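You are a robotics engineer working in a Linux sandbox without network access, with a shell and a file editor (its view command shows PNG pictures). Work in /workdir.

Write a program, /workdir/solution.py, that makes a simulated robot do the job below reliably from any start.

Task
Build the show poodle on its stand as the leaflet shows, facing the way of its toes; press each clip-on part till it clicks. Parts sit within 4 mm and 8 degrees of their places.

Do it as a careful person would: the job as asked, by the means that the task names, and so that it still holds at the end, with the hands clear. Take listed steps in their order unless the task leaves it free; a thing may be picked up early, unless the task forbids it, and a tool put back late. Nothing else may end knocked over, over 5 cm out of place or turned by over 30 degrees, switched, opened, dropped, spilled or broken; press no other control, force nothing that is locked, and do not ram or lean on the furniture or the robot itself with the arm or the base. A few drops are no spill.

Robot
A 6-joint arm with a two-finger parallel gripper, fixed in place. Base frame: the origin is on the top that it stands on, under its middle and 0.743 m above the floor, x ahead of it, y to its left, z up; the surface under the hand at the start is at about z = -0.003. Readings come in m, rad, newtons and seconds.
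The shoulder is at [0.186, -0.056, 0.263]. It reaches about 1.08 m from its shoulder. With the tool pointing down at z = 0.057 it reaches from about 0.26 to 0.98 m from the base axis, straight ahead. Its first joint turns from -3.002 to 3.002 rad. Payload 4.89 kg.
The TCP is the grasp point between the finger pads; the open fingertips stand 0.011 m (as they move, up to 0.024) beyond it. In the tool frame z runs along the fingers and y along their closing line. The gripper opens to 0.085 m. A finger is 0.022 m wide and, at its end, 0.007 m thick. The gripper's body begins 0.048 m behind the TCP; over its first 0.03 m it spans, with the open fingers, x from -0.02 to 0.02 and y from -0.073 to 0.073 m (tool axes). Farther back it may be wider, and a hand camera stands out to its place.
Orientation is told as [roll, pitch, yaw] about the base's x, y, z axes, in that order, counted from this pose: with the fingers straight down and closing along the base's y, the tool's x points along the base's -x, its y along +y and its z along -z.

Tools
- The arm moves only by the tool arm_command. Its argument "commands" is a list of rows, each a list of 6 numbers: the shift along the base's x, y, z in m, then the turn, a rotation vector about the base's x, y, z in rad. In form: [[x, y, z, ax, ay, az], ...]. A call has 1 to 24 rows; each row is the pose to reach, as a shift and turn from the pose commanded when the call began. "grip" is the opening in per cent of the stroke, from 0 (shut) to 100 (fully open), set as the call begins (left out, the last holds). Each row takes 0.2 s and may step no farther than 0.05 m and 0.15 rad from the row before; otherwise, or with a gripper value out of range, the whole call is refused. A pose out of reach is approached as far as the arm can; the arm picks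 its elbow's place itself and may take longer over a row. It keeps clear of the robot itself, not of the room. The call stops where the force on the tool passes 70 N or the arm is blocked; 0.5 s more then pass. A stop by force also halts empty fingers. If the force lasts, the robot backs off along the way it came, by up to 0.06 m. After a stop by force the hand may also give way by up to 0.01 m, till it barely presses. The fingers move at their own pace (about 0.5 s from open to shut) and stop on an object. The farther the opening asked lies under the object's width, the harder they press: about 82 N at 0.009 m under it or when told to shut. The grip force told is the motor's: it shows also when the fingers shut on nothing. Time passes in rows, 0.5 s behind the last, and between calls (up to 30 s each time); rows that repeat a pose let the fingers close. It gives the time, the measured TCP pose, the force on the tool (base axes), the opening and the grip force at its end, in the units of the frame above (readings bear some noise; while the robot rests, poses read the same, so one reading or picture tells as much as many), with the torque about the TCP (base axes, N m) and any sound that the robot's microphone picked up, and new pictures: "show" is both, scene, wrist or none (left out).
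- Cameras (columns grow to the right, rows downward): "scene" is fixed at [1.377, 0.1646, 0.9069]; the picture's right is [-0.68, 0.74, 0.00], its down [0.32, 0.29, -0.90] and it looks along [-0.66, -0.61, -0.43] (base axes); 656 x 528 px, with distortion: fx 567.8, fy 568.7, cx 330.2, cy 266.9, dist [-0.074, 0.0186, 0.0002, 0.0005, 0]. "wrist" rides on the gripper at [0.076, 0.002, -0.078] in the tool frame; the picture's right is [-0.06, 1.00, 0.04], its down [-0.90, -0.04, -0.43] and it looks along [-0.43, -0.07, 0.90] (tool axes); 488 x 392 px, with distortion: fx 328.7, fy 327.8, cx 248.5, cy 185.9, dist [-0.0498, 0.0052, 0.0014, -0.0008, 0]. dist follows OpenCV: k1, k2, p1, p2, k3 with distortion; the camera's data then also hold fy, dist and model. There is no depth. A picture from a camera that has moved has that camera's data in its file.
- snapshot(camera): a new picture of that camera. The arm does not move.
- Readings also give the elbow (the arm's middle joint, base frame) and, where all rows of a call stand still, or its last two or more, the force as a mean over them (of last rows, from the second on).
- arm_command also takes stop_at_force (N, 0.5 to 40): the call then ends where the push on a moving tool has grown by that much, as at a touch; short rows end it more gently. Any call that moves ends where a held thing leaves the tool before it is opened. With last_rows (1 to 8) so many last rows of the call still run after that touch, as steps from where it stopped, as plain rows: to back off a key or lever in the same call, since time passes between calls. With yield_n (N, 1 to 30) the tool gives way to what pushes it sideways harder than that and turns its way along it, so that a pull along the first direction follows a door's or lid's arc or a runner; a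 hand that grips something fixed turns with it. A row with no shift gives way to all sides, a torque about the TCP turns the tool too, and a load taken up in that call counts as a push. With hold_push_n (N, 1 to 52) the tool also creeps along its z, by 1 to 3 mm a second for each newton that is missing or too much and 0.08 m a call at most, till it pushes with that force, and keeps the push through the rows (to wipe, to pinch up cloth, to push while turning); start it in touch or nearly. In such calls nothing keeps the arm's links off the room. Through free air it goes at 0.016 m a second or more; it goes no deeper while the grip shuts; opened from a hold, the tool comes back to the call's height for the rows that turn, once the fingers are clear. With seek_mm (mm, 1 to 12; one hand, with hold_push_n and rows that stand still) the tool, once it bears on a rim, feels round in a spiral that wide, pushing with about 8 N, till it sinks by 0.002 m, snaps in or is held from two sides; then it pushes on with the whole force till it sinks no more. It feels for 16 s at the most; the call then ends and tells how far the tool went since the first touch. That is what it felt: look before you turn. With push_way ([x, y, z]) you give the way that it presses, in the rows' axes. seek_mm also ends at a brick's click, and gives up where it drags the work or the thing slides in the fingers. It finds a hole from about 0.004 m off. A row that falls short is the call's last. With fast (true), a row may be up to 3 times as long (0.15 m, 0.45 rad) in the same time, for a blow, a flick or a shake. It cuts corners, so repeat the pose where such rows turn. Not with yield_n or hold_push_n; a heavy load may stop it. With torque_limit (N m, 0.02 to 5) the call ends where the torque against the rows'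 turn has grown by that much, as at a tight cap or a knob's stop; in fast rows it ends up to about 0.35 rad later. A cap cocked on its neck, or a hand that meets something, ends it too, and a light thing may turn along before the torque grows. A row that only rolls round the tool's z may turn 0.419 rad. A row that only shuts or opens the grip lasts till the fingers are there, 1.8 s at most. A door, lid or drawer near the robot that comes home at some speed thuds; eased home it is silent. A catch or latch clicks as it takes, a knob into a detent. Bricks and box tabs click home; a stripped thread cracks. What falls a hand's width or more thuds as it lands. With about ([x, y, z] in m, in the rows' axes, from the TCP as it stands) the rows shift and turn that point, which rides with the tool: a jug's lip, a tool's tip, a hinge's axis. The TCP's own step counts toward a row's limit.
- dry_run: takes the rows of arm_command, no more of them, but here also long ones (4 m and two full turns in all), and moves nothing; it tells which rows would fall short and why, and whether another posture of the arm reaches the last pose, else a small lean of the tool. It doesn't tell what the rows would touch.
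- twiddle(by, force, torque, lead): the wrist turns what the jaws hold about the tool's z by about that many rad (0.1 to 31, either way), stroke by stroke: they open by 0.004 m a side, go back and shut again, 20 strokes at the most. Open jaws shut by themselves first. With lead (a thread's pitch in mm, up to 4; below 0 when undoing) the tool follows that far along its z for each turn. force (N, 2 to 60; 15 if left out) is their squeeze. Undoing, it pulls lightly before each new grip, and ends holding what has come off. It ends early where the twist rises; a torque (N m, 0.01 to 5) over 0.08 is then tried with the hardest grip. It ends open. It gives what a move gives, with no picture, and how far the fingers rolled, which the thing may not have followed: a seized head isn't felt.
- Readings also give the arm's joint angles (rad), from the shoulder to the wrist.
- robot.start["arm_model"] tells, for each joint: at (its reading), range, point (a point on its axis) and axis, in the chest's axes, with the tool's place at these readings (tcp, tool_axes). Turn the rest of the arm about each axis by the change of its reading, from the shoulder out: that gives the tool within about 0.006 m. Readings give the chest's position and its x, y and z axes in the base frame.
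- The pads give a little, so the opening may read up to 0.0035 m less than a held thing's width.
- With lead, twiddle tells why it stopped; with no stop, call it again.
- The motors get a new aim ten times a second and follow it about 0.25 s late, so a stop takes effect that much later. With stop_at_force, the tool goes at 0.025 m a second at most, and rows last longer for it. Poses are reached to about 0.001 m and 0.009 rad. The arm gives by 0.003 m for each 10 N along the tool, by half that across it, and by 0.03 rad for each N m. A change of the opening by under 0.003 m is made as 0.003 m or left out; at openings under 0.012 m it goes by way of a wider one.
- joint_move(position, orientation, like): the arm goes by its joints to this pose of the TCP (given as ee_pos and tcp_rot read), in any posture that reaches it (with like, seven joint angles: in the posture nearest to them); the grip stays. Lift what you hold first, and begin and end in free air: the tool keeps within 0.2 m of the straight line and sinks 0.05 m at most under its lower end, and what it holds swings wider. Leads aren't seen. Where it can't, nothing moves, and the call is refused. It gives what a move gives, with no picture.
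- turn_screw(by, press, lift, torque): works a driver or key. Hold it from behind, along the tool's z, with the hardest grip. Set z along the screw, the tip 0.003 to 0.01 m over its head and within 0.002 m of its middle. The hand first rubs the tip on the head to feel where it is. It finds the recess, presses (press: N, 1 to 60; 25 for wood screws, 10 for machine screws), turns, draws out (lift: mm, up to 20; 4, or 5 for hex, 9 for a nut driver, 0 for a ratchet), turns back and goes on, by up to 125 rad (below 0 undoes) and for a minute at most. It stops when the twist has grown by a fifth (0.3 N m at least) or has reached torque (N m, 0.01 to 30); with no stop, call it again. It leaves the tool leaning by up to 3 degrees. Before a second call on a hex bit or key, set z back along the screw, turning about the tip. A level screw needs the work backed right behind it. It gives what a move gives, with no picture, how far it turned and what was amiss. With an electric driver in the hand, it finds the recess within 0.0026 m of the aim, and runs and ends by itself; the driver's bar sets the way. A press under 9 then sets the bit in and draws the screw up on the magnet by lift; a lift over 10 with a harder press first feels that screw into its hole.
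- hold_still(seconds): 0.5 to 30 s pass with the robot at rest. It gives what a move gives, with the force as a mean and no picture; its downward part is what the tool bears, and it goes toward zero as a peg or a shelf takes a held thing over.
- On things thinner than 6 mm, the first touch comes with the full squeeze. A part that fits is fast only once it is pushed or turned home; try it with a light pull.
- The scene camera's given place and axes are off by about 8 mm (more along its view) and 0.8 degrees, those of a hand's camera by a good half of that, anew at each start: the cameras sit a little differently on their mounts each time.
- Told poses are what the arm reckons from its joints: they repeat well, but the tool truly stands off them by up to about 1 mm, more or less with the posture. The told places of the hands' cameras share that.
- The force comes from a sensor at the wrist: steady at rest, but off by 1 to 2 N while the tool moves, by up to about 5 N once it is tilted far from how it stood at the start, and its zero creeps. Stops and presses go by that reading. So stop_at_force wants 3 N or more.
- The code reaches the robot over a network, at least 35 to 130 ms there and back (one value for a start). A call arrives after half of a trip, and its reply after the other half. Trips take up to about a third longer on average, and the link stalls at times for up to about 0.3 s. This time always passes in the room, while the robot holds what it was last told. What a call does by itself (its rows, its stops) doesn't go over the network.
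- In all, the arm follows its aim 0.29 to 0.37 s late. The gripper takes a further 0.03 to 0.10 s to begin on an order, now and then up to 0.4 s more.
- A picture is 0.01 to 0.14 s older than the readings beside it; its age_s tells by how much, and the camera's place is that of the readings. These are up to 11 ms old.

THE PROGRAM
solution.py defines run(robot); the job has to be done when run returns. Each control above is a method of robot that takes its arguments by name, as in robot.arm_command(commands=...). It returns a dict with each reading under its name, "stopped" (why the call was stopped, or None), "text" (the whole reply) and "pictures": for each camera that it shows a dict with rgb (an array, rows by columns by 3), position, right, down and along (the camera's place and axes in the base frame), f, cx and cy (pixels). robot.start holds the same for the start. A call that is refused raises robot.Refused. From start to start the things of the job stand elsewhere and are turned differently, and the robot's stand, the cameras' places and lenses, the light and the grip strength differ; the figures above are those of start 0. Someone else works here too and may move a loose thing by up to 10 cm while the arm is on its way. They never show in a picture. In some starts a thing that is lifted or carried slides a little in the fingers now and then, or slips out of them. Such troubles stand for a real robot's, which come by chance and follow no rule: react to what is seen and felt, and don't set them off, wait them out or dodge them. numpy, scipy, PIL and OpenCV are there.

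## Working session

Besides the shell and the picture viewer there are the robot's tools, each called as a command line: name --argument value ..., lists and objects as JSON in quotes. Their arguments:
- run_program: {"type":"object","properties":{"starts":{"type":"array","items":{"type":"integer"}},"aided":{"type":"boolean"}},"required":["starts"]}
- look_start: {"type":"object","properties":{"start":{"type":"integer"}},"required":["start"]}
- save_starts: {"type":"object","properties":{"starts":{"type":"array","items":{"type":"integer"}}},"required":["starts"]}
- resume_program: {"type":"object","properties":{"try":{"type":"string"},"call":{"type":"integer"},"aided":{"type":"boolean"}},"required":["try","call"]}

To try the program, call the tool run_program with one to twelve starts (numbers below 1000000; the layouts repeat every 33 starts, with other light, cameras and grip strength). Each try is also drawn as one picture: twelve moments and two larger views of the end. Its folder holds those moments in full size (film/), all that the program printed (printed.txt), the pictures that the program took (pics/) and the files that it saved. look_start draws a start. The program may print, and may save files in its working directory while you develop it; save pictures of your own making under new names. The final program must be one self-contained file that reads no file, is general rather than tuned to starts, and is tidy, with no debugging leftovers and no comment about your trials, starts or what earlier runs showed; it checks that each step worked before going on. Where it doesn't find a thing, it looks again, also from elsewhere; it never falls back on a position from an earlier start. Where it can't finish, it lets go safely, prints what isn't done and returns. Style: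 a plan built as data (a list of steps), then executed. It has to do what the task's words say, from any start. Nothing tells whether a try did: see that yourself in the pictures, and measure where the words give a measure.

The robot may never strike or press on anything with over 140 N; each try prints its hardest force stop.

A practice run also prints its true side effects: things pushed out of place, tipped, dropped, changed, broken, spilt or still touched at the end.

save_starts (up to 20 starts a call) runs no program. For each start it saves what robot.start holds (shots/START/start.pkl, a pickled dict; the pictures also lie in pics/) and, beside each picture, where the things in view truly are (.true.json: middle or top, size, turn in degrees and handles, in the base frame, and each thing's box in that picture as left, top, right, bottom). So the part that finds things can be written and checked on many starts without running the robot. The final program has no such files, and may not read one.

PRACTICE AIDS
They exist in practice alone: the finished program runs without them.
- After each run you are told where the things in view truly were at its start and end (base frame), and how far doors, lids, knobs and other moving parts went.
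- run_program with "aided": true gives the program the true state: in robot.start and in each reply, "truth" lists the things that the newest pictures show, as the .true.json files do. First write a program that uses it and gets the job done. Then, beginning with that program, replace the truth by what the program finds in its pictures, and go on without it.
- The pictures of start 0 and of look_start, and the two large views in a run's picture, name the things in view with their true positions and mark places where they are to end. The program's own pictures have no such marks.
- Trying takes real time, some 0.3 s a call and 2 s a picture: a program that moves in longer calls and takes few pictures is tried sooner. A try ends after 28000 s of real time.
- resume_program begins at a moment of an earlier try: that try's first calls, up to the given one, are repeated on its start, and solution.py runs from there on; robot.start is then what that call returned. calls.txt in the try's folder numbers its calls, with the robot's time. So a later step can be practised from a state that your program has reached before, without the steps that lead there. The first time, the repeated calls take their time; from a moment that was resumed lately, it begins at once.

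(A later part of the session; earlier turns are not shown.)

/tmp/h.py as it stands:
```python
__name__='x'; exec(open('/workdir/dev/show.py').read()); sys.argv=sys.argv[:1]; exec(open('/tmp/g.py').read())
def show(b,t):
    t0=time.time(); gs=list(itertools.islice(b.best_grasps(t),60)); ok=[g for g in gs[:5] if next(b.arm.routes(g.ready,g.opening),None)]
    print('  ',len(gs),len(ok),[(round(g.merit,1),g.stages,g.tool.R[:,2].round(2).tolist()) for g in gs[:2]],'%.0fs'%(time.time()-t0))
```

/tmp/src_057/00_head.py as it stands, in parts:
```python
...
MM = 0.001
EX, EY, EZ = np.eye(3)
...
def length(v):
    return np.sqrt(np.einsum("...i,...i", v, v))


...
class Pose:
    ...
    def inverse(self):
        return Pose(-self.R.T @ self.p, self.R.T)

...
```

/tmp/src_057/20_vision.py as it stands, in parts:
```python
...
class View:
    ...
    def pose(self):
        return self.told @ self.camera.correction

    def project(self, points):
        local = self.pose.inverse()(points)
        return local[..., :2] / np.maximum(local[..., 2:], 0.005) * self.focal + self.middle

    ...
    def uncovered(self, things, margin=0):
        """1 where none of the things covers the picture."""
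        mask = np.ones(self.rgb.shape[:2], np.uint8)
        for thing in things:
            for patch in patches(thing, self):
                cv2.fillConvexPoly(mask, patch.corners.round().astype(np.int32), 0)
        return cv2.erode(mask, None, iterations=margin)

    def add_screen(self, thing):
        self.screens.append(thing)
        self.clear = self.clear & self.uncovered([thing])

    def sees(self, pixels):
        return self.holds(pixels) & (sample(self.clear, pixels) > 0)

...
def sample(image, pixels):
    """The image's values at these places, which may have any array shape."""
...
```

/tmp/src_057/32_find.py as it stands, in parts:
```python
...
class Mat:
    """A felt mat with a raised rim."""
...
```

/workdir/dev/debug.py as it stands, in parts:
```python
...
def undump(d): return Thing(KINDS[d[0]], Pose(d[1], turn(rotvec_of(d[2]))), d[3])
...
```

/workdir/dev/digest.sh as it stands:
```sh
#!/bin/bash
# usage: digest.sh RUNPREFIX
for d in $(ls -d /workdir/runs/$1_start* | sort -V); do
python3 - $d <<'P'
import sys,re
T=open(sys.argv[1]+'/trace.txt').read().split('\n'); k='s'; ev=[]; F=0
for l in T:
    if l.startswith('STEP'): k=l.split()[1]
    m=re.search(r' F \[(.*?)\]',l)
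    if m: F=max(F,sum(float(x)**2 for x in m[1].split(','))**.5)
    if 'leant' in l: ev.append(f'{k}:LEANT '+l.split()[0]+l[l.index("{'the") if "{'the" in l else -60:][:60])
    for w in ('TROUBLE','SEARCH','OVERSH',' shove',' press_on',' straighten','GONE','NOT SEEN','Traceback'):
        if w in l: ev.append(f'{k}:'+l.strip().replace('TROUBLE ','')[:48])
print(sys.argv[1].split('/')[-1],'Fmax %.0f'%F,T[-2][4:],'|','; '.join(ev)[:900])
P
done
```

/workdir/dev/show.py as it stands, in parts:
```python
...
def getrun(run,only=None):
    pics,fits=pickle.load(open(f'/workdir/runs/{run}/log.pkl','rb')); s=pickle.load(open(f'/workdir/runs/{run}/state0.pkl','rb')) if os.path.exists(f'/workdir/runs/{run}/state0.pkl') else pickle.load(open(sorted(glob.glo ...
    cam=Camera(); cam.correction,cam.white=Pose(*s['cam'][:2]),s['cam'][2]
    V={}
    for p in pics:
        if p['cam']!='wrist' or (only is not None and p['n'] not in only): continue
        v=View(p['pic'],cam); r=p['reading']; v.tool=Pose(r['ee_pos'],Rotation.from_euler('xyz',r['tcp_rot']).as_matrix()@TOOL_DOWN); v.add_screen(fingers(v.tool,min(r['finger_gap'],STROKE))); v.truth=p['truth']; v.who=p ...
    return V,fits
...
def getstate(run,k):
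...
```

```bash
cd /workdir; dev/digest.sh 060; T=runs/060_start3050/trace.txt; awk '/^STEP 6/,/^STEP 8/' $T | grep -v "pic \|^ model\|^ home" | grep -B1 -A7 "^ grasp" | cut -c1-175 | head -90
```

```text
060_start3050 Fmax 23 call 1635 t 3136 cpu 785 | 4:the fingers did not get hold of it; 4:the fingers did not get hold of it; 4:the fingers did not get hold of it; 4:shove; 4:it lay too close to something; 4:SEARCH hind leg [ 253.6 -838.2    7.1] 1; 4:the fingers did not get hold of it; 4:the fingers did not get hold of it; 4:the fingers did not get hold of it; 4:shove; 4:it lay too close to something; 4:SEARCH hind leg [ 232.5 -828.7    7.3] 1; 4:it slid in the fingers; 5:measure hind leg [ 245.2 -910.2    7.4] moved [0; 5:SEARCH hind leg [ 245.2 -910.2    7.4] 1; 5:the fingers did not get hold of it; 5:the fingers did not get hold of it; 5:the fingers did not get hold of it; 5:shove; 5:it lay too close to something; 5:SEARCH hind leg [ 227.2 -826.1    7. ] 1; 5:the fingers did not get hold of it; 5:it slid in the fingers; 5:the fingers did not get hold of it; 7:the fingers did not get hold of it; 7:the foreleg slipped out of the finge
060_start3054 Fmax 30 call 1087 t 1956 cpu 472 | 
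  #775 t1582 2 [ 0.  -0.  -2.5]  -> [ 206.7 -811.    43.4] F [0.5, -0.6, -0.3] gap 40.0/0 
 grasp w18.0 o39.7 m-19.4 tilt25 slant111 2
  #777 t1585 8 [  5.2   9.3 -22.5] {'stop_at_force': 6} -> [ 212.3 -801.9   21.4] F [0.7, -0.6, -0.3] gap 40.0/0 
  #778 t1586 2 [-0.4  0.2 -0.5]  -> [ 212.2 -802.    20.2] F [0.6, -0.7, 0.2] gap 40.0/0 
  #779 t1587 2 [-0.3  0.3  0.7]  -> [ 211.7 -801.5   21.1] F [0.4, -0.5, -0.1] gap 40.0/0 
  #780 t1589 3 [0. 0. 0.] {'grip': 8.2} -> [ 211.7 -801.6   21.9] F [0.8, -1.1, 1.3] gap 16.8/86 
  gap 16.8/86 True
  #781 t1590 4 [ 0.  0. 16.]  -> [ 211.6 -801.3   36.9] F [0.4, -0.9, -0.7] gap 16.8/86 
  #782 t1592 3 [ 0. -0. 20.]  -> [ 211.7 -801.5   57.1] F [0.0, 0.2, -0.6] gap 16.8/86 
--
  #801 t1626 12 [ 19.1  35.6 -30.4]  -> [ 552.3 -349.4   60.5] F [0.3, -0.6, 1.1] gap 39.2/0 
 grasp w23.0 o39.1 m-1.7 tilt12 slant75 1
  #803 t1628 10 [  2.4  -6.  -32. ] {'stop_at_force': 6} -> [ 554.3 -355.3   28.3] F [0.4, -1.5, 0.5] gap 39.6/0 
  #804 t1630 3 [0. 0. 0.] {'grip': 14.1} -> [ 554.3 -355.3   28.5] F [0.3, -1.5, 1.5] gap 22.8/74 
  gap 22.8/74 True
  #805 t1632 4 [ 0.  0. 16.]  -> [ 554.4 -355.5   44.4] F [0.3, -0.9, 0.2] gap 22.8/74 
  #806 t1633 3 [ 0. -0. 20.]  -> [ 554.5 -355.    64. ] F [0.1, -1.0, 0.2] gap 22.8/74 
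 load d [-0.2 -0.1  0.1] base d [-0.2 -0.2 -0.2] rot [ 0.1 -0.4  0.2] slant 75.4 agree 0.88 err [0.1 0.9 0.2] truetilt 87
 fit
--
  #826 t1677 11 [-23.   20.3  -3.4]  -> [ 570.5 -377.2  115. ] F [0.5, -0.5, 0.6] gap 39.2/0 
 grasp w23.0 o39.1 m7.9 tilt0 slant0 0
  #828 t1681 13 [ -0.1   0.1 -45.4] {'stop_at_force': 6} -> [ 570.3 -377.2   69.9] F [0.6, -0.9, 0.0] gap 39.2/0 
  #829 t1682 3 [0. 0. 0.] {'grip': 14.1} -> [ 570.4 -377.3   69.8] F [0.9, -0.9, 0.6] gap 22.8/98 
  gap 22.8/98 True
  #830 t1684 4 [ 0.  0. 16.]  -> [ 570.4 -376.6   85.3] F [0.2, -0.6, -0.4] gap 22.8/98 
  #831 t1685 3 [ 0.  0. 20.]  -> [ 569.9 -377.1  105.3] F [0.6, -0.7, -0.9] gap 22.8/98 
 load d [0.  0.  0.5] base d [0.2 0.1 0.5] rot [-0.1  0.2  0. ] slant 0.3 agree 0.84 err [-0.2  0.1 -0.3] truetilt 0
 fit
--
  #872 t1749 16 [-33.6 -14.6 -76.8]  -> [ 214.4 -909.8   49.5] F [1.4, -0.6, 0.6] gap 35.6/0 
 grasp w19.4 o35.5 m-11.8 tilt11 slant87 2
  #874 t1752 9 [  5.8  -0.9 -27.8] {'stop_at_force': 6} -> [ 219.8 -910.8   21.7] F [0.4, -1.0, 1.2] gap 35.6/0 
  #875 t1753 2 [ 0.4  0.1 -0. ]  -> [ 220.3 -910.4   21.8] F [0.9, -0.4, 0.2] gap 35.6/0 
  #876 t1759 3 [0. 0. 0.] {'grip': 9.8} -> [ 220.3 -910.2   22.6] F [1.4, -1.2, 2.2] gap 24.8/97 
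  gap 24.8/97 False
  #877 t1761 3 [0. 0. 0.] {'grip': 41.7} -> [ 220.4 -911.1   22.7] F [0.6, 0.1, 0.7] gap 36.0/0 
  #878 t1762 4 [-6.2  1.3 27.2]  -> [ 213.8 -909.5   48.9] F [1.3, -0.1, 0.6] gap 36.0/0 
 TROUBLE the fingers did not get hold of it
--
  #889 t1797 12 [ 17.6  24.6 -32.9]  -> [ 215.7 -887.    47.8] F [0.3, 0.1, 0.5] gap 48.8/0 
 grasp w23.1 o48.5 m-13.3 tilt11 slant93 2
  #891 t1799 8 [  4.7   1.5 -23.6] {'stop_at_force': 6} -> [ 220.2 -885.5   24.6] F [-0.1, -0.2, 0.3] gap 48.8/0 
  #892 t1800 2 [ 0.2 -0.  -0.4]  -> [ 219.8 -885.6   23.6] F [0.8, 0.0, 0.2] gap 48.8/0 
  #893 t1801 2 [0.6 0.1 0.6]  -> [ 221.1 -885.2   24.3] F [0.9, -0.4, 0.8] gap 48.8/0 
  #894 t1802 2 [-0.7 -0.3 -0.1]  -> [ 219.7 -885.5   24.1] F [0.7, -0.3, -0.2] gap 48.8/0 
  #895 t1804 3 [0. 0. 0.] {'grip': 14.2} -> [ 219.7 -886.1   26.2] F [-0.3, -0.7, 3.8] gap 22.8/87 
  gap 22.8/87 True
  #896 t1806 4 [ 0.  0. 16.]  -> [ 220.9 -885.3   40.5] F [0.6, -0.3, 0.1] gap 22.8/86 
--
  #919 t1851 12 [ 13.5  -5.7 -79.3]  -> [ 258.7 -893.3   47.5] F [0.6, -0.4, 1.4] gap 39.2/0 
 grasp w22.9 o38.9 m-11.3 tilt23 slant86 2
  #921 t1853 8 [  9.6   1.5 -22.5] {'stop_at_force': 6} -> [ 268.8 -891.9   24.9] F [0.6, 0.8, 0.8] gap 39.2/0 
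  #922 t1854 2 [-0.5  0.1  0.1]  -> [ 267.7 -891.6   24.8] F [0.3, -0.1, 1.4] gap 39.2/0 
  #923 t1856 3 [0. 0. 0.] {'grip': 14.0} -> [ 267.7 -891.5   24.8] F [-0.2, -0.2, 1.2] gap 22.8/82 
  gap 22.8/82 True
  #924 t1857 4 [ 0.  0. 16.]  -> [ 267.9 -891.5   41.2] F [0.6, -0.2, 1.0] gap 22.4/0 
 TROUBLE the foreleg slipped out of the fingers
  #925 t1859 3 [0. 0. 0.] {'grip': 61.6} -> [ 267.9 -891.5   41.1] F [0.9, -0.3, 1.0] gap 52.8/0 
--
  #948 t1903 5 [ -4.2  -2.4 -63.3]  -> [ 264.3 -887.5   47.3] F [1.3, -0.4, 0.7] gap 38.8/0 
 grasp w23.0 o39.0 m-12.7 tilt23 slant86 2
  #950 t1905 7 [  9.    1.8 -22.2] {'stop_at_force': 6} -> [ 272.9 -885.9   24.8] F [0.0, 0.2, 0.7] gap 38.8/0 
  #951 t1906 2 [0.4 0.2 0.3]  -> [ 272.9 -885.9   24.9] F [0.1, 0.0, 1.0] gap 38.8/0 
  #952 t1908 3 [0. 0. 0.] {'grip': 14.1} -> [ 272.8 -885.9   25. ] F [0.1, -0.3, 0.6] gap 22.8/86 
  gap 22.8/86 True
  #953 t1910 4 [ 0.  0. 16.]  -> [ 273.  -885.9   41.4] F [0.6, -0.1, 0.3] gap 22.8/86 
  #954 t1911 3 [-0. -0. 20.]  -> [ 272.9 -885.8   61.1] F [1.1, 0.6, -0.1] gap 22.8/86 
 load d [-0.1 -0.2 -0.1] base d [-0.1 -0.3  0.4] rot [ 0.  -0.7 -0.1] slant 85.7 agree 0.97 err [-0.1 -0.1 -0. ] truetilt 87
--
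  #975 t1954 5 [ -8.7  -1.5 -28.8]  -> [ 380.2 -634.8   51.2] F [1.1, -0.5, -0.7] gap 38.8/0 
 grasp w23.0 o39.1 m-4.9 tilt12 slant75 1
  #977 t1957 8 [ -4.2   3.4 -26.9] {'stop_at_force': 6} -> [ 376.2 -631.6   25. ] F [1.0, 0.2, -0.3] gap 38.8/0 
  #978 t1958 3 [0. 0. 0.] {'grip': 14.1} -> [ 376.2 -631.6   25.2] F [0.9, 0.0, 0.7] gap 23.2/85 
  gap 23.2/85 True
  #979 t1960 4 [ 0.  0. 16.]  -> [ 376.3 -631.5   41.3] F [1.0, -0.5, -0.8] gap 23.2/85 
  #980 t1961 3 [ 0.  0. 20.]  -> [ 376.2 -631.5   61.1] F [0.5, -0.7, -0.9] gap 23.2/85 
 load d [-0.4 -0.   0.1] base d [-0.6  0.1 -0.4] rot [-0.  -0.8 -0.1] slant 75.4 agree 0.94 err [0.6 0.3 0. ] truetilt 87
 fit
--
  #1001 t2009 11 [-23.2  20.7  -2.6]  -> [ 570.5 -376.8  115.1] F [0.3, -0.2, 1.0] gap 38.8/0 
 grasp w23.0 o39.0 m7.9 tilt0 slant0 0
  #1003 t2012 13 [  0.4   0.2 -45.4] {'stop_at_force': 6} -> [ 570.8 -376.5   69.9] F [0.4, -0.7, 1.0] gap 38.8/0 
  #1004 t2014 3 [0. 0. 0.] {'grip': 14.1} -> [ 570.9 -376.5   70.2] F [1.0, -0.2, 1.5] gap 22.8/76 
  gap 22.8/76 True
  #1005 t2016 4 [ 0.  0. 16.]  -> [ 571.5 -376.7   85.9] F [0.0, -0.3, -0.2] gap 22.8/76 
  #1006 t2017 3 [ 0. -0. 20.]  -> [ 571.2 -376.7  105.2] F [0.3, -0.6, 1.3] gap 22.8/76 
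 load d [-0.9 -0.2  0.3] base d [-0.7 -0.3  0.3] rot [0.1 0.3 0. ] slant 0.3 agree 0.85 err [0.5 1.1 0.5] truetilt 0
 fit
```

```bash
cd /workdir && T=runs/060_start3050/trace.txt; awk '/^STEP 15/,/^END/' $T | cut -c1-210 | head -60
```

```text
STEP 15 topknot call 1448 t 2812 cpu 733
  #1450 t2818 20 [  64.   318.1 -228. ]  -> [ 562.5 -257.8   82.7] F [1.4, 0.2, 0.3] gap 85.2/0 
  #1451 pic look
  #1453 t2823 19 [-25.6  20.9   0.7]  -> [ 536.7 -237.    83.4] F [1.5, 0.0, 1.4] gap 85.2/0 
  #1454 pic look
 measure topknot [ 556.4 -239.2   16.2] moved [-0.3 -0.4 -0.4] tilt 1  like 1.00 views 2
  #1456 t2842 3 [0. 0. 0.] {'grip': 71.8} -> [ 536.7 -237.    83.3] F [1.2, 0.4, 0.9] gap 61.2/0 
  #1457 t2845 8 [ 20.4  -2.6 -21.4]  -> [ 557.1 -238.8   62.3] F [1.3, 0.2, 0.3] gap 61.2/0 
  #1458 pic pick
 grasp w45.0 o61.0 m7.9 tilt1 slant0 0
  #1459 t2847 10 [ -0.5  -0.4 -35.2] {'stop_at_force': 6} -> [ 557.3 -240.    27. ] F [1.2, -0.7, 0.2] gap 61.2/0 
  #1460 t2848 2 [-0.7  0.8  0.1]  -> [ 556.4 -239.5   27. ] F [2.1, -0.6, 0.6] gap 61.2/0 
  #1461 t2851 3 [0. 0. 0.] {'grip': 40.0} -> [ 556.3 -239.2   27.8] F [1.2, -0.4, 4.0] gap 39.6/48 
  gap 39.6/48 True
  #1462 t2852 4 [ 0.  0. 16.]  -> [ 555.5 -239.    42.9] F [1.3, 0.8, -0.3] gap 39.6/49 
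  #1463 t2854 3 [ 0.  0. 20.]  -> [ 555.5 -239.    62.9] F [1.4, 0.3, -0.5] gap 39.6/49 
  #1464 pic check_load
 load d [ 0.4  0.5 -0.3] base d [ 0.4  0.5 -0.3] rot [-0. -0.  0.] slant 0.4 agree 0.91 
 fit
  #1466 t2858 17 [ -32.1 -274.2  260.1]  -> [ 527.3 -514.   330.4] F [3.9, 0.6, 3.1] gap 34.4/2 {'stopped': 'stopped in row 17: the held thing left the tool; the commanded pose is now the measured one'}
 TROUBLE the topknot slipped out of the fingers
  #1467 t2860 3 [0. 0. 0.] {'grip': 75.8} -> [ 527.7 -512.9  329. ] F [0.7, 0.0, 0.0] gap 64.4/0 {'heard': 'thud, thud'}
  #1468 t2862 7 [-0.8 -0.6 50. ]  -> [ 526.6 -513.3  378.7] F [1.2, -0.1, 0.6] gap 64.4/0 
  #1470 t2864 4 [-11.2  -2.2   8.9]  -> [ 515.3 -515.9  388.3] F [1.0, -0.5, 0.7] gap 64.4/0 
  #1471 t2865 3 [0. 0. 0.] {'grip': 100.0} -> [ 515.4 -516.   388.3] F [1.4, -0.3, 0.5] gap 85.2/0 
  #1472 pic look
  #1474 t2870 16 [-18.7 -10.5  -8.3]  -> [ 497.  -526.1  380.1] F [1.2, 0.3, 1.2] gap 85.2/0 
  #1475 pic look
 model d [ 0.1 -0.3  0. ] yaw 0.22 agree 0.85 True err [0.5 0.5 2.7] truetilt 0 headyaw -0.8 [0.0]
  #1477 t2875 16 [43.7 -3.   5.8]  -> [ 540.3 -529.2  385.6] F [1.6, -0.4, -0.4] gap 85.2/0 
  #1478 pic look
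  #1480 t2880 21 [ 4.6 20.1 -9.8]  -> [ 544.8 -509.2  375.9] F [1.8, -0.4, -1.1] gap 85.2/0 
  #1481 t2885 20 [14.5  8.   4.2]  -> [ 559.  -501.4  380.2] F [1.4, -0.9, -0.9] gap 85.2/0 
  #1482 pic look
 model d [-0.2  0.1  0. ] yaw -0.04 agree 0.83 True err [0.3 0.6 2.7] truetilt 0 headyaw -0.1 [0.0]
 seated topknot d [1.9 1.8 7.3] rot [ 0. -0. -2.]  NOT SEEN
 SEARCH topknot [ 525.5 -512.   291.1] 1
  #1484 t2891 10 [  80.1    2.1 -190.5]  -> [ 639.9 -498.9  189.6] F [1.1, -0.3, 0.4] gap 85.2/0 
  #1485 pic look
  #1487 t2896 21 [-174.8   -9.2  158.4]  -> [ 465.  -508.3  348.2] F [1.3, -0.1, -0.1] gap 85.2/0 
  #1488 t2899 12 [ -79.2   40.2 -120. ]  -> [ 385.5 -468.2  228.6] F [1.6, 0.5, 0.5] gap 85.2/0 
  #1489 pic look
  #1491 t2903 17 [ 108.2 -153.6  -38.9]  -> [ 493.6 -621.4  188.7] F [1.1, 0.7, -0.1] gap 85.2/0 
  #1492 pic look
 SEARCH topknot [ 475.7 -556.8   -7.4] 15
  #1494 t2909 6 [-29.7   3.1  23. ]  -> [ 464.  -618.6  212. ] F [1.1, 0.3, -0.2] gap 85.2/0 
  #1495 pic look
  #1497 t2914 21 [  8.2 151.2 127.3]  -> [ 471.8 -467.3  338.8] F [0.9, 0.1, 0.9] gap 85.2/0 
  #1498 t2917 10 [  -9.2   56.4 -111.4]  -> [ 463.2 -411.3  227.8] F [1.3, -0.5, 1.3] gap 85.2/0 
  #1499 pic look
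  #1501 t2922 21 [ 141.7 -173.1   78.1]  -> [ 604.7 -584.   305.8] F [0.9, -0.3, -0.9] gap 85.2/0 
  #1502 t2924 7 [ -19.4   -4.2 -116.2]  -> [ 585.  -588.4  189.8] F [0.7, -0.2, -0.4] gap 85.2/0 
  #1503 pic look
  #1505 t2930 8 [137.3  19.5  21.9]  -> [ 722.7 -568.8  211.7] F [1.5, -0.3, 0.5] gap 85.2/0 
  #1506 pic look
  #1508 t2935 21 [-81.5 -67.   33.7]  -> [ 640.8 -636.2  245.6] F [0.9, 0.3, -0.2] gap 85.2/0 
  #1509 t2938 15 [-51.6 -35.1 -55.7]  -> [ 589.5 -670.9  189.8] F [1.5, 1.0, -0.2] gap 85.2/0 
  #1510 pic look
  #1512 t2944 21 [ 60.1 169.2 105.6]  -> [ 649.7 -501.8  295.7] F [0.8, 0.3, 0.5] gap 85.2/0 
  #1513 t2946 8 [  -1.4   33.7 -105.7]  -> [ 648.5 -467.8  189.7] F [1.5, -0.3, 0.9] gap 85.2/0 
```

```bash
cd /workdir && cat src/20_vision.py src/30_mats.py; sed -n 1,36p src/00_head.py; cat /tmp/g.py | head -40; grep -n "def " dev/show.py
```

```text
# ------------------------------------------------------------------------- pictures, outlines

class Camera:
    """What is learnt about a camera: how it truly sits against its told place, and its white."""

    def __init__(self):
        self.correction = Pose()
        self.white = np.ones(3)


class View:
    """An undistorted picture with its camera's place; `screens` are things that block the sight."""

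    def __init__(self, picture, camera):
        self.camera, self.screens = camera, []
        axes = np.array([picture["right"], picture["down"], picture["along"]], float).T
        self.told = Pose(picture["position"], Rotation.from_matrix(axes).as_matrix())
        self.focal = np.array([picture["f"], picture.get("fy", picture["f"])], float)
        self.middle = np.array([picture["cx"], picture["cy"]], float)
        matrix = np.array([[self.focal[0], 0, self.middle[0]], [0, self.focal[1], self.middle[1]], [0, 0, 1]])
        raw = np.ascontiguousarray(picture["rgb"])
        self.size = np.array(raw.shape[1::-1])
        maps = cv2.initUndistortRectifyMap(matrix, np.array(picture.get("dist", np.zeros(5)), float), None, matrix,
                                           raw.shape[1::-1], cv2.CV_32FC1)
        self.rgb = cv2.remap(raw.astype(np.float32), *maps, cv2.INTER_CUBIC, borderMode=cv2.BORDER_REPLICATE).clip(0)
        self.clear = np.ones(raw.shape[:2], np.uint8)
        self.develop()

    def develop(self):
        """Splits the picture into brightness, warmth and yellow-against-pink."""
        red, green, blue = np.moveaxis(self.rgb / self.camera.white, 2, 0)
        planes = np.dstack([(red + green + blue) / 3, red - (green + blue) / 2, green - 0.3 * red - 0.7 * blue])
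        self.planes = cv2.GaussianBlur(planes.astype(np.float32), (0, 0), 0.6)
        self.warmth = self.planes[..., 1] / (self.planes[..., 0] + 10)

    @property
    def pose(self):
        return self.told @ self.camera.correction

    def project(self, points):
        local = self.pose.inverse()(points)
        return local[..., :2] / np.maximum(local[..., 2:], 0.005) * self.focal + self.middle

    def rays(self, pixels):
        flat = (np.asarray(pixels, float) - self.middle) / self.focal
        return unit(np.concatenate([flat, np.ones_like(flat[..., :1])], -1) @ self.pose.R.T)

    def uncovered(self, things, margin=0):
        """1 where none of the things covers the picture."""
        mask = np.ones(self.rgb.shape[:2], np.uint8)
        for thing in things:
            for patch in patches(thing, self):
                cv2.fillConvexPoly(mask, patch.corners.round().astype(np.int32), 0)
        return cv2.erode(mask, None, iterations=margin)

    def add_screen(self, thing):
        self.screens.append(thing)
        self.clear = self.clear & self.uncovered([thing])

    def sees(self, pixels):
        return self.holds(pixels) & (sample(self.clear, pixels) > 0)

    def holds(self, pixels, margin=4):
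        return np.all((pixels >= margin) & (pixels < self.size - margin), -1)


def sample(image, pixels):
    """The image's values at these places, which may have any array shape."""
    flat = np.asarray(pixels, np.float32).reshape(-1, 2)
    rows = len(flat) // 1024 + 1
    padded = np.zeros((rows * 1024, 2), np.float32)
    padded[:len(flat)] = flat.clip(-1e4, 1e4)
    values = cv2.remap(image, padded.reshape(rows, 1024, 2), None, cv2.INTER_LINEAR, borderMode=cv2.BORDER_REPLICATE)
    return values.reshape(rows * 1024, -1)[:len(flat)].reshape(np.shape(pixels)[:-1] + image.shape[2:])


class Patch:
    """The convex patch that one piece of a thing covers in a view."""

    def __init__(self, thing, piece, view):
        self.thing, self.piece = thing, piece
        self.eye = thing.local(view.pose.p)
        pixels = view.project(thing.world(piece.points))
        order = cv2.convexHull(pixels.astype(np.float32), returnPoints=False).ravel()
        self.corners, self.points = pixels[order], piece.points[order]
        self.sides = np.roll(self.corners, -1, 0) - self.corners
        self.normals = unit(self.sides[:, ::-1] * [1, -1])
        self.low, self.high = self.corners.min(0), self.corners.max(0)

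    def distance(self, pixels):
        return (pixels @ self.normals.T - (self.normals * self.corners).sum(1)).max(-1)

    def border(self, spacing):
        """Evenly spaced points of the border, in the thing's frame, and their outward normals."""
        ends = np.cumsum(length(self.sides))
        count = int(np.clip(ends[-1] / spacing, 6, 240))
        along = (np.arange(count) + 0.5) * ends[-1] / count
        side = np.searchsorted(ends, along)
        rest = ((ends[side] - along) / np.maximum(length(self.sides)[side], 1e-9))[:, None]
        return rest * self.points[side] + (1 - rest) * np.roll(self.points, -1, 0)[side], self.normals[side]

    def stands_before(self, points):
        planes = self.piece.planes
        front = planes[planes[:, :3] @ self.eye + planes[:, 3] > 0]
        return (self.thing.local(points) @ front[:, :3].T + front[:, 3]).max(-1, initial=-1) < -0.3 * MM


def patches(thing, view):
    return [Patch(thing, piece, view) for piece in thing.pieces if piece.facing is None]


def outline(thing, view, others=(), spacing=2.5):
    """The thing's edges that this view can show: points in its frame, normals and colours."""
    eye = thing.local(view.pose.p)
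    own = patches(thing, view)
    mouths = [Patch(thing, piece, view) for piece in thing.pieces
              if piece.facing is not None and piece.facing @ unit(eye - piece.centre) > 0.4]
    shown = [patch for patch in own + mouths if patch.piece.colour != "steel"]
    borders = [patch.border(spacing) for patch in shown]
    points, normals = (np.vstack(column) for column in zip(*borders))
    source = np.repeat(np.arange(len(shown)), [len(border[0]) for border in borders])
    colours = np.array([patch.piece.colour for patch in shown])[source]
    world = thing.world(points)
    pixels = view.project(world)
    beside = pixels + normals
    keep = view.holds(pixels) & ((world - view.pose.p) @ view.pose.R[:, 2] > 0.03)
    near = [other for other in others if other is not thing and other.overlaps(thing, view.pose.p)]
    for patch in own + [patch for other in near + view.screens for patch in patches(other, view)]:
        margin = 0.0 if patch.thing is thing else 2.0
        tested = keep & np.all((beside > patch.low - margin) & (beside < patch.high + margin), 1)
        if patch in shown:
            tested &= source != shown.index(patch)
        tested[tested] = patch.distance(beside[tested]) < margin
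        if tested.any():
            keep[tested] = (colours[tested] != patch.piece.colour) & ~patch.stands_before(world[tested])
    return points[keep], normals[keep], colours[keep]


Edges = namedtuple("Edges", "points normals pixels weights offsets")


def find_edges(thing, view, reach, others=()):
    """Looks for the picture's edge within `reach` pixels across each point of the outline."""
    points, normals, colours = outline(thing, view, others)
    pixels = view.project(thing.world(points))
    steps = np.arange(-np.ceil(reach) - 2, np.ceil(reach) + 2.1, 0.5)
    across = pixels[:, None] + steps[:, None] * normals[:, None]
    along = normals[:, None, ::-1] * [1, -1]
    profile = sum(sample(view.planes, across + k * along) for k in (-1, 0, 1)) / 3
    level = ndimage.gaussian_filter1d(profile[..., 0], 4, axis=1, mode="nearest") + 25
    fall = -2 * ndimage.gaussian_filter1d(profile, 1.4, axis=1, order=1, mode="nearest")
    light, warm, yellow = np.moveaxis(fall, 2, 0)
    kind = colours[:, None]
    warm = np.where(kind == "post", -warm, warm)
    coloured = np.sqrt(np.maximum(warm, -0.4 * warm) ** 2 + (0.6 * yellow) ** 2 + (0.14 * light) ** 2)
    strength = np.select([kind == "bore", kind == "plate"], [-0.2 * light - 0.2 * warm, -0.2 * light], coloured).clip(0)
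    peak = np.zeros(strength.shape, bool)
    peak[:, 1:-1] = (strength[:, 1:-1] > strength[:, :-2]) & (strength[:, 1:-1] >= strength[:, 2:])
    contrast = strength / level
    merit = peak * (np.abs(steps) <= reach) * contrast / (contrast + 0.06) * np.exp(-0.7 * (steps / reach) ** 2)
    rows, best = np.arange(len(points)), merit.argmax(1).clip(1, len(steps) - 2)
    before, at, after = (strength[rows, best + k] for k in (-1, 0, 1))
    offsets = steps[best] + (0.25 * (before - after) / np.minimum(before - 2 * at + after, -1e-6)).clip(-0.5, 0.5)
    weights = np.clip((contrast[rows, best] - 0.008) / 0.022, 0, 1) * (merit[rows, best] > 0)
    return Edges(points, normals, pixels + offsets[:, None] * normals, weights, offsets)


def agreement(thing, views, others=()):
    """The share of the thing's outline that lies on edges of the pictures."""
    found = [find_edges(thing, view, 2.5, others) for view in views]
    hits = sum((edges.weights * np.exp(-(edges.offsets / 1.6) ** 4)).sum() for edges in found)
    return hits / max(sum(len(edges.weights) for edges in found), 12)


def adjust(things, views, stiffness, others=(), reaches=(6, 4, 2.5, 2), calibrate=False):
    """Moves the things till their outlines lie on the pictures' edges.

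    `stiffness` holds rows that tie each thing's shift and turn to where it was (1 / spread).
    With `calibrate` the things' common size and the camera's mounting are fitted as well.
    """
    camera = views[0].camera
    count = 6 * len(things)
    origins = [(thing.centre, thing.pose.R) for thing in things]
    for reach in reaches:
        found = [(k, view, find_edges(thing, view, reach, [*things, *others]))
                 for k, thing in enumerate(things) for view in views if thing.shows_in(view)]
        for _ in range(3):
            normal, pull = np.zeros((count + 7, count + 7)), np.zeros(count + 7)
            for k, view, edges in found:
                columns = np.r_[6 * k:6 * k + 6, count:count + 7]
                slopes, errors = edge_errors(things[k], view, edges)
                weights = edges.weights / (1 + (errors / (0.3 * reach)) ** 2)
                normal[np.ix_(columns, columns)] += slopes.T @ (weights[:, None] * slopes)
                pull[columns] -= slopes.T @ (weights * errors)
            for k, (thing, (centre, R)) in enumerate(zip(things, origins)):
                own = slice(6 * k, 6 * k + 6)
                normal[own, own] += stiffness.T @ stiffness
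                pull[own] -= stiffness.T @ stiffness @ np.r_[thing.centre - centre, rotvec_of(thing.pose.R @ R.T)]
            shared = np.r_[10, [200] * 3, [100] * 3] ** 2.0
            normal[count:, count:] += np.diag(shared)
            pull[count:] -= shared * np.r_[things[0].scale - 1, camera.correction.p, rotvec_of(camera.correction.R)]
            size = count + 7 if calibrate else count
            step = np.linalg.solve(normal[:size, :size], pull[:size])
            for k, thing in enumerate(things):
                thing.nudge(step[6 * k:6 * k + 3], step[6 * k + 3:6 * k + 6], step[count] if calibrate else 0)
            if calibrate:
                camera.correction = camera.correction @ Pose(step[-6:-3], turn(step[-3:]))


def edge_errors(thing, view, edges):
    """Pixel errors across the edges, and their slopes by the thing's pose, size and the mounting."""
    pose, world = view.pose, thing.world(edges.points)
    local = pose.inverse()(world)
    scaled = edges.normals * view.focal / local[:, 2:]
    in_camera = np.c_[scaled, -(scaled * local[:, :2]).sum(1) / local[:, 2]]
    slope, arm = in_camera @ pose.R.T, world - thing.centre
    slopes = np.c_[slope, np.cross(arm, slope), (slope * arm).sum(1) / thing.scale, -in_camera, -np.cross(local, in_camera)]
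    return slopes, ((view.project(world) - edges.pixels) * edges.normals).sum(1)


def ties(shift, tilt, axes=np.eye(3)):
    """Stiffness rows for these spreads of shift (m) and turn (rad) along the columns of `axes`."""
    spreads = np.r_[np.broadcast_to(shift, 3), np.broadcast_to(tilt, 3)]
    return np.kron(np.eye(2), axes.T) / spreads[:, None]


LEVEL = ties(0.01, (1e-5, 1e-5, 0.3))


# --------------------------------------------------------------------------- finding things

class Chart:
    """A square, level grid of cells round a centre."""

    def __init__(self, centre, radius, cell):
        self.cell = cell
        line = np.arange(-radius, radius, cell)
        self.xy = np.dstack(np.meshgrid(line + centre[0], line + centre[1]))

    def points(self, height):
        return np.dstack([self.xy, np.broadcast_to(height, self.xy.shape[:2])])

    def disc(self, radius):
        size = 2 * int(round(radius / self.cell)) + 1
        return cv2.getStructuringElement(cv2.MORPH_ELLIPSE, (size, size))

    def shadow(self, thing):
        """The cells round the origin that a thing covers."""
        cells = np.round(thing.cloud[:, :2] / self.cell).astype(int)
        half = np.abs(cells).max()
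        mask = np.zeros((2 * half + 1,) * 2, np.uint8)
        mask[cells[:, 1] + half, cells[:, 0] + half] = 1
        return mask

    def mean(self, values, kernel):
        return cv2.filter2D(values.astype(np.float32), -1, kernel / kernel.sum(), borderType=cv2.BORDER_CONSTANT)

    def peaks(self, score, apart, floor, count):
        """The highest local maxima, as (row, column)."""
        top = ndimage.maximum_filter(score, 2 * int(apart / self.cell) + 1)
        cells = np.argwhere((score == top) & (score > floor))
        return sorted(map(tuple, cells), key=lambda cell: -score[cell])[:count]


def spot_mats(views):
    """The rough middles of the two green mats, or None."""
    chart = Chart((0, 0), 1.3, 0.01)
    points = chart.points(0.0)
    score = np.zeros(points.shape[:2], np.float32)
    inner, ring = chart.disc(0.12), chart.disc(0.24) - np.pad(chart.disc(0.19), 5)
    for view in views:
        pixels = view.project(points)
        seen = view.holds(pixels)
        colour = np.log(sample(cv2.GaussianBlur(view.rgb, (0, 0), 1), pixels) + 8)
        light = colour.mean(2)
        near = seen & (length(chart.xy) < 0.9)
        if near.sum() < 500:
            continue
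        colour -= np.median(colour[near & (light >= np.percentile(light[near], 85))], axis=0)
        red, green, blue = np.moveaxis(colour, 2, 0)
        felt = seen & (green - red > 0.11) & (green - blue > -0.04) & (green < -0.15) & (blue > red)
        bench = seen & (colour.mean(2) > -0.4) & ~felt
        merit = (chart.mean(felt, inner) - chart.mean(felt, ring)) * np.minimum(chart.mean(bench, ring) / 0.35, 1)
        score = np.maximum(score, cv2.GaussianBlur(merit, (0, 0), 3))
    score[(length(chart.xy) < 0.25) | (length(chart.xy) > 1.05)] = 0
    pairs = [pair for pair in itertools.combinations(chart.peaks(score, 0.15, 0.2, 5), 2)
             if 0.45 < length(chart.xy[pair[0]] - chart.xy[pair[1]]) < 0.8]
    if not pairs:
        return None
    return sorted((points[cell] for cell in max(pairs, key=lambda pair: score[pair[0]] * score[pair[1]])), key=length)


"""Builds the show poodle on its stand, as its leaflet shows.

The hand camera surveys the bench and is calibrated on what it sees. Parts are found by fitting
the outlines of their shapes to the pictures. A part that lies is first stood up on a free spot;
then it is taken from above, measured in the hand, set on its pin and pressed home.
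"""
import itertools
from collections import Counter, namedtuple
from contextlib import suppress
from functools import cached_property

import cv2
import numpy as np
from scipy import ndimage
from scipy.spatial import ConvexHull, cKDTree
from scipy.spatial.transform import Rotation

MM = 0.001
EX, EY, EZ = np.eye(3)
TOOL_DOWN = np.diag([-1.0, 1.0, -1.0])


class Trouble(Exception):
    """Something did not work out; it may be tried again."""


class Lost(Exception):
    """Something that the job needs is nowhere to be seen."""


def best_first(entries):
    """Tuples that begin with a score, sorted."""
    return sorted(entries, key=lambda entry: -entry[0])


# ---------------------------------------------------------------------------------- geometry
__name__='x'; exec(open('/workdir/dev/show.py').read())
def plan(b,c,r=.3,extra=(),k=1500):
    im=np.full((int(2*r*k),)*2+(3,),255,np.uint8); f=lambda p:(int((p[0]-c[0]+r)*k),int((c[1]+r-p[1])*k))
    P=b.room.obstacles().points
    for p in P[1:]: cv2.circle(im,f(p),1,(int(min(p[2]*800,255)),100,int(255-min(p[2]*800,255))),-1)
    for pts,col in extra:
        for p in pts: cv2.circle(im,f(p),2,col,-1)
    cv2.rectangle(im,f((-.12,-.215)),f((.15,.215)),(0,0,0)); cv2.circle(im,f((.06,0)),int(.075*k),(0,0,0))
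    return im
if len(sys.argv)>1:
  ims=[]
  for run in ('051_start3023','037_start1010','031_start20'):
    b=getstate(run,'end' if run>'032' else 13); e=min((t for t in b.room.loose if t.kind is EAR),key=lambda t:length(t.centre)); print(run,e.centre*1e3,e.axis,b.room.leaflet.local(e.centre)*1e3,b.room.leaflet.kind.points.max(0)*1e3,b.room.leaflet.pose.p*1e3)
    ims.append(plan(b,e.centre,k=800))
  cv2.imwrite('/tmp/m.png',np.hstack(ims))
4:def undump(d): return Thing(KINDS[d[0]],Pose(d[1],d[2]),d[3])
5:def getrun(run,only=None):
15:    def __init__(s,start): s.start=start
16:    def snapshot(s,**k): return s.start
17:    def dry_run(s,**k): return {}
18:def getstate(run,k):
27:def whole(v,things,pegs=(),k=1.5):
46:def holding(run,k,n):
52:def tour(run):
```

```bash
cd /workdir && sed -n 1,26p dev/show.py; sed -n 36,100p src/00_head.py | grep -n "def \|class "; ls runs | grep -E "^05[47]|^060" | tr '\n' ' '
```

```text
# usage: show.py RUN out.png  spec...   spec: N (call number: whole picture with all outlines) or Nc (crop on the thing fitted after it)
exec(open('/workdir/dev/load.py').read())
KINDS={k.name:k for k in list(globals().values()) if isinstance(k,Kind)}
def undump(d): return Thing(KINDS[d[0]],Pose(d[1],d[2]),d[3])
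def getrun(run,only=None):
    pics,fits=pickle.load(open(f'/workdir/runs/{run}/log.pkl','rb')); s=pickle.load(open(f'/workdir/runs/{run}/state0.pkl','rb')) if os.path.exists(f'/workdir/runs/{run}/state0.pkl') else pickle.load(open(sorted(glob.glob(f'/workdir/runs/{run}/state*.pkl'))[0],'rb'))
    cam=Camera(); cam.correction,cam.white=Pose(*s['cam'][:2]),s['cam'][2]
    V={}
    for p in pics:
        if p['cam']!='wrist' or (only is not None and p['n'] not in only): continue
        v=View(p['pic'],cam); r=p['reading']; v.tool=Pose(r['ee_pos'],Rotation.from_euler('xyz',r['tcp_rot']).as_matrix()@TOOL_DOWN); v.add_screen(fingers(v.tool,min(r['finger_gap'],STROKE))); v.truth=p['truth']; v.who=p['who']; v.n=p['n']; V[p['n']]=v
    return V,fits
class Fake:
    Refused=Exception
    def __init__(s,start): s.start=start
    def snapshot(s,**k): return s.start
    def dry_run(s,**k): return {}
def getstate(run,k):
    s=pickle.load(open(f'/workdir/runs/{run}/state{k}.pkl','rb')); b=Builder(Fake(s['start'])); b.arm.reading=s['reading']; b.arm.mount=Pose(*s['mount'])
    r = b.room; r.bench, r.scale, r.pegs = s['bench'], s['scale'], s['pegs']
    for p, R, h in s['mats']:
        m = Mat.__new__(Mat); m.pose, m.half = Pose(p, R), h; r.mats.append(m)
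    r.leaflet = Thing(Kind('leaflet', [Piece(s['leaf'][0] / MM, 'steel')]), Pose(*s['leaf'][1:]))
    r.built, r.loose = [undump(d) for d in s['built']], [undump(d) for d in s['loose']]
    b.arm.camera.correction, b.arm.camera.white = Pose(*s['cam'][:2]), s['cam'][2]
    return b
3:def unit(v):
8:def length(v):
12:def turn(rotvec):
16:def rotvec_of(matrix):
20:def heading(angle):
24:def bearing(v):
28:def angle_between(a, b):
32:def swing(a, b):
40:class Pose:
43:    def __init__(self, p=(0, 0, 0), R=None):
47:    def __matmul__(self, other):
50:    def __call__(self, points):
53:    def inverse(self):
56:    def shifted(self, shift):
59:    def matches(self, other):
62:    def towards(self, other, share):
054_start3027 054_start3028 054_start3029 054_start3030 054_start3031 054_start3032 054_start3033 054_start3034 054_start3035 054_start3055 054_start3056 054_start3058 057_start3036 057_start3037 057_start3038 057_start3039 057_start3040 057_start3041 057_start3042 057_start3043 057_start3044 057_start3045 057_start3046 057_start3047 060_start3050 060_start3054 
```

```bash
cd /workdir && cat > /tmp/mat.py <<'E'
def felt_edge(self, view, things, reach):
    normals = np.repeat([EX, EY, -EX, -EY], 50, 0)
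    points = np.r_[self.half, 0] * (normals + np.tile(np.linspace(-0.95, 0.95, 50), 4)[:, None] * np.cross(EZ, normals))
    sight = self.pose.inverse()(view.pose.p) - points
    points[:, 2] = np.where((sight * normals).sum(1) > 0, self.RIM, self.FELT)
    steps = np.arange(-reach, reach, 0.25 * MM)
    pixels = view.project(self.pose(points[:, None] + steps[:, None] * normals[:, None]))
    warmth = np.where(view.sees(pixels) & (sample(view.uncovered(things, 2), pixels) > 0), sample(view.warmth, pixels), 0)
    rise = np.minimum(-warmth[:, :-12], warmth[:, 12:])
    found = (rise.max(1) > 0.04) & (length(sight) < 0.35)
    return points[found], normals[found], steps[6:-6][rise.argmax(1)][found]
Mat.felt_edge=felt_edge
E
cat > /tmp/a.py <<'E'
run=__import__('sys').argv[1]
exec(open('/tmp/h.py').read()); exec(open('/tmp/mat.py').read())
V,fits=getrun(run); b=getstate(run,0); room=b.room
print(run,[(m.half*1e3).round(1).tolist() for m in room.mats],round(room.scale,3))
for n,tag,t,others,*_ in fits:
    if tag!='measure': continue
    t=undump(t); things=[t]+[undump(o) for o in others]
    vs=[V[k] for k in sorted(V) if k<=n][-2:]
    for v in vs: v.add_screen(room.leaflet)
    out=[]
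    for i,m in enumerate(room.mats):
        for v in vs:
            P,N,O=m.felt_edge(v,things,0.02)
            for name,d in (('+x',EX),('-x',-EX),('+y',EY),('-y',-EY)):
                o=O[N@d>.5]*1e3
                if len(o)>8: out.append('%d%s %.1f(%.1f)'%(i,name,np.median(o),np.median(abs(o-np.median(o)))))
    print(n,t.kind.name[:6],' '.join(sorted(out)))
E
python3 /tmp/a.py 060_start3050 | head -24 | cut -c1-170; python3 /tmp/a.py 057_start3036 | head -26| cut -c1-170
```

```text
Traceback (most recent call last):
  File "/tmp/a.py", line 3, in <module>
    V,fits=getrun(run); b=getstate(run,0); room=b.room
           ~~~~~~^^^^^
  File "<string>", line 6, in getrun
FileNotFoundError: [Errno 2] No such file or directory: '/workdir/runs/<function run at 0x7f4fcdfd8d60>/log.pkl'
Traceback (most recent call last):
  File "/tmp/a.py", line 3, in <module>
    V,fits=getrun(run); b=getstate(run,0); room=b.room
           ~~~~~~^^^^^
  File "<string>", line 6, in getrun
FileNotFoundError: [Errno 2] No such file or directory: '/workdir/runs/<function run at 0x7f77863a4d60>/log.pkl'
```

```bash
cd /workdir && sed -i 's/^run=/RUN=/; s/getrun(run)/getrun(RUN)/; s/getstate(run,/getstate(RUN,/; s/print(run,/print(RUN,/' /tmp/a.py; python3 /tmp/a.py 060_start3050 | head -24 | cut -c1-170; python3 /tmp/a.py 057_start3036 | head -26| cut -c1-170
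```

```text
060_start3050 [[129.6, 139.5], [128.2, 138.0]] 1.058
61 ankle  1-x 3.8(0.5) 1-x 4.3(0.5) 1-y 5.0(0.5)
103 ankle  1+y 4.8(0.3) 1-x 4.5(0.6) 1-x 4.5(1.0) 1-y 5.5(0.2)
145 ankle  1+x 2.6(0.6) 1+x 3.0(0.2) 1-y 5.0(0.5)
190 ankle  1+x 1.5(0.8) 1+x 2.8(0.2) 1-y 3.8(0.8)
230 hind l 1-x 3.5(0.5) 1-x 4.1(0.8) 1-y 4.5(0.2)
247 hind l 1-x 10.5(0.5) 1-x 9.3(0.9) 1-y 6.4(0.4)
264 hind l 1+y 2.8(0.3) 1-x 12.0(2.0) 1-x 13.0(1.5)
283 hind l 1-x 17.6(0.6) 1-y 9.1(1.1)
308 hind l 1-x 18.3(0.0) 1-y 9.0(1.1)
326 hind l 1-y 9.1(2.0)
344 hind l 1-y 10.8(3.0)
364 hind l 
414 hind l 1-y 9.0(2.3)
445 hind l 0-x 1.3(0.3) 0-x 2.0(0.3) 0-y 2.0(0.3) 0-y 2.3(0.0)
470 hind l 0-x 1.8(0.3) 0-x 2.0(0.3) 0-y 1.6(0.6) 0-y 2.8(0.2)
512 hind l 1-y 11.3(3.8) 1-y 8.8(2.0)
529 hind l 
547 hind l 1-y 12.1(3.6)
564 hind l 
581 hind l 1-y 11.5(3.8)
605 hind l 1+y 5.3(2.0)
623 hind l 1+y 5.5(2.0)
653 hind l 1+y -1.2(6.0) 1+y 1.1(3.6)
057_start3036 [[113.2, 121.9], [112.7, 121.4]] 0.934
62 ankle  1+x 1.8(0.3) 1+x 2.5(0.2) 1+y 3.3(0.0) 1+y 3.8(0.3) 1-x 2.8(0.2) 1-y 3.5(0.3)
100 ankle  1+y 3.3(0.2) 1+y 3.8(0.0) 1-x 3.0(0.3) 1-x 3.5(0.5) 1-y 4.0(0.2)
144 ankle  1+x 3.5(0.3) 1-x 3.3(0.2) 1-x 3.4(0.4) 1-y 3.0(0.3) 1-y 3.5(0.2)
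187 ankle  1+y 3.8(0.0) 1-x 3.3(0.2) 1-x 3.5(0.5)
229 hind l 1+x 3.3(0.0) 1+y 3.3(0.0) 1+y 3.8(0.0) 1-x 3.0(0.2) 1-x 3.3(0.3)
255 hind l 0-x 2.0(0.3) 0-x 2.3(0.0)
299 hind l 1+y 3.3(0.0) 1+y 3.3(0.3) 1-x 3.3(0.2) 1-x 3.9(0.4)
324 hind l 1+x 2.0(0.3) 1+x 2.5(0.2) 1+y 2.5(0.3) 1+y 3.4(0.4) 1-x 2.3(0.3) 1-y 3.0(0.1)
366 forele 1+x 2.0(0.0) 1+x 2.3(0.2) 1+y 2.9(0.1) 1+y 3.3(0.3)
388 forele 0-x 1.8(0.0) 0-x 2.1(0.4) 0-y 2.8(0.0) 0-y 2.8(0.3)
430 forele 1+y 3.0(0.2) 1+y 3.3(0.3) 1-x 4.5(0.1)
453 forele 1+x 2.0(0.3) 1+x 2.8(0.0) 1+y 3.0(0.2) 1+y 3.5(0.0) 1-x 2.5(0.3) 1-x 4.1(0.4)
479 forele 0-x 1.8(0.3) 0-x 2.3(0.2) 0-y 2.5(0.2) 0-y 3.0(0.2)
523 body 1+x 2.0(0.3) 1+x 2.0(0.3) 1-x 3.0(0.2) 1-x 3.0(0.2) 1-y 3.3(0.0) 1-y 3.4(0.1)
571 neck 0+y 3.5(0.3) 0-x 1.5(0.3) 0-x 2.3(0.2) 0-y 2.5(0.2) 0-y 2.8(0.3)
611 mane r 0+x 2.8(0.3) 0+x 3.5(0.2) 0-y 2.3(0.3) 0-y 3.0(0.2)
653 collar 0+x 2.0(0.3) 0+x 2.5(0.2) 0+y 2.8(0.2) 0+y 3.5(0.2)
700 head 0+x 2.4(0.1) 0+x 2.8(0.2) 0+y 3.0(0.2) 0+y 3.0(0.3) 0-x 2.0(0.3) 0-x 2.0(0.3) 0-y 2.5(0.2) 0-y 3.0(0.3)
751 ear 0+x 2.5(0.0) 0+y 3.5(0.2) 0-x 2.0(0.3) 0-x 2.5(0.0) 0-y 2.8(0.2)
778 ear 0+x 2.3(0.0) 0+y 3.0(0.0) 0+y 3.0(0.5) 0-x 1.8(0.3) 0-x 2.1(0.1) 0-y 2.8(0.2)
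819 ear 0+x 2.0(0.3) 0+x 2.1(0.4) 0+y 3.0(0.2) 0+y 3.3(0.3)
843 ear 0+x 2.0(0.3) 0+y 3.0(0.0) 0+y 3.0(0.3) 0-x 1.8(0.0) 0-x 2.3(0.2) 0-y 3.0(0.2)
867 ear 0+x 2.8(0.0) 0+y 2.8(0.0) 0+y 2.9(0.4) 0-x 2.0(0.0) 0-x 2.0(0.0) 0-y 3.0(0.2)
912 topkno 0+x 2.4(0.4) 0+x 2.5(0.0) 0-x 2.3(0.2) 0-y 3.0(0.2) 0-y 3.0(0.3)
955 tail 0+x 2.1(0.1) 0+x 3.5(0.2) 0+y 2.5(0.2) 0+y 3.0(0.5) 0-x 0.0(0.8) 0-y 2.8(0.2)
```

```bash
cd /workdir && cat > /tmp/b.py <<'E'
exec(open('/tmp/h.py').read()); exec(open('/tmp/mat.py').read())
rows=[]
for RUN in ('060_start3050','057_start3036','057_start3042'):
  V,fits=getrun(RUN,range(55,232)); b=getstate(RUN,0); room=b.room; print(RUN,room.scale,room.mats[1].half*1e3)
  for n,v in V.items():
    if 'measure' not in v.who and 'pick' not in v.who[-2]: continue
    m=room.mats[1]
    for name,d in (('+x',EX),('-x',-EX),('+y',EY),('-y',-EY)):
        P=np.r_[m.half,0]*(d+np.linspace(-.9,.9,120)[:,None]*np.cross(EZ,d))+Mat.RIM*EZ
        steps=np.arange(-10,25,.1)*MM
        px=v.project(m.pose(P[:,None]+steps[:,None]*d)); ok=(v.sees(px)&(sample(v.uncovered(room.things+[room.leaflet],3),px)>0)).all(1)&(length(m.pose(P)-v.pose.p)<.22)
        if ok.sum()<15: continue
        prof=np.median(sample(v.rgb,px[ok]),0); prof=(255*(prof/prof.max())**.6).astype(np.uint8)[...,::-1]
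        s=m.pose.inverse()(v.pose.p)-P[0]; t=(s@d)/s[2]
        im=np.repeat(np.repeat(prof[None],16,0),2,1).copy()
        for x in range(0,700,100): cv2.line(im,(x,0),(x,4),(0,0,255) if x==200 else (255,0,0))
        cv2.putText(im,'%s %d %s %.2f'%(RUN[-4:],n,name,t),(2,14),0,.4,(0,255,255)); rows.append((RUN,name,t,im))
rows.sort(key=lambda r:r[:3]); print(len(rows))
cv2.imwrite('/tmp/m.png',np.vstack([r[3] for r in rows[:70]]))
E
python3 /tmp/b.py
```

```text
060_start3050 1.0580500564966053 [128.25 138.  ]
057_start3036 0.9341185328254229 [112.68 121.41]
057_start3042 0.962647171888926 [126.41 117.02]
35
```

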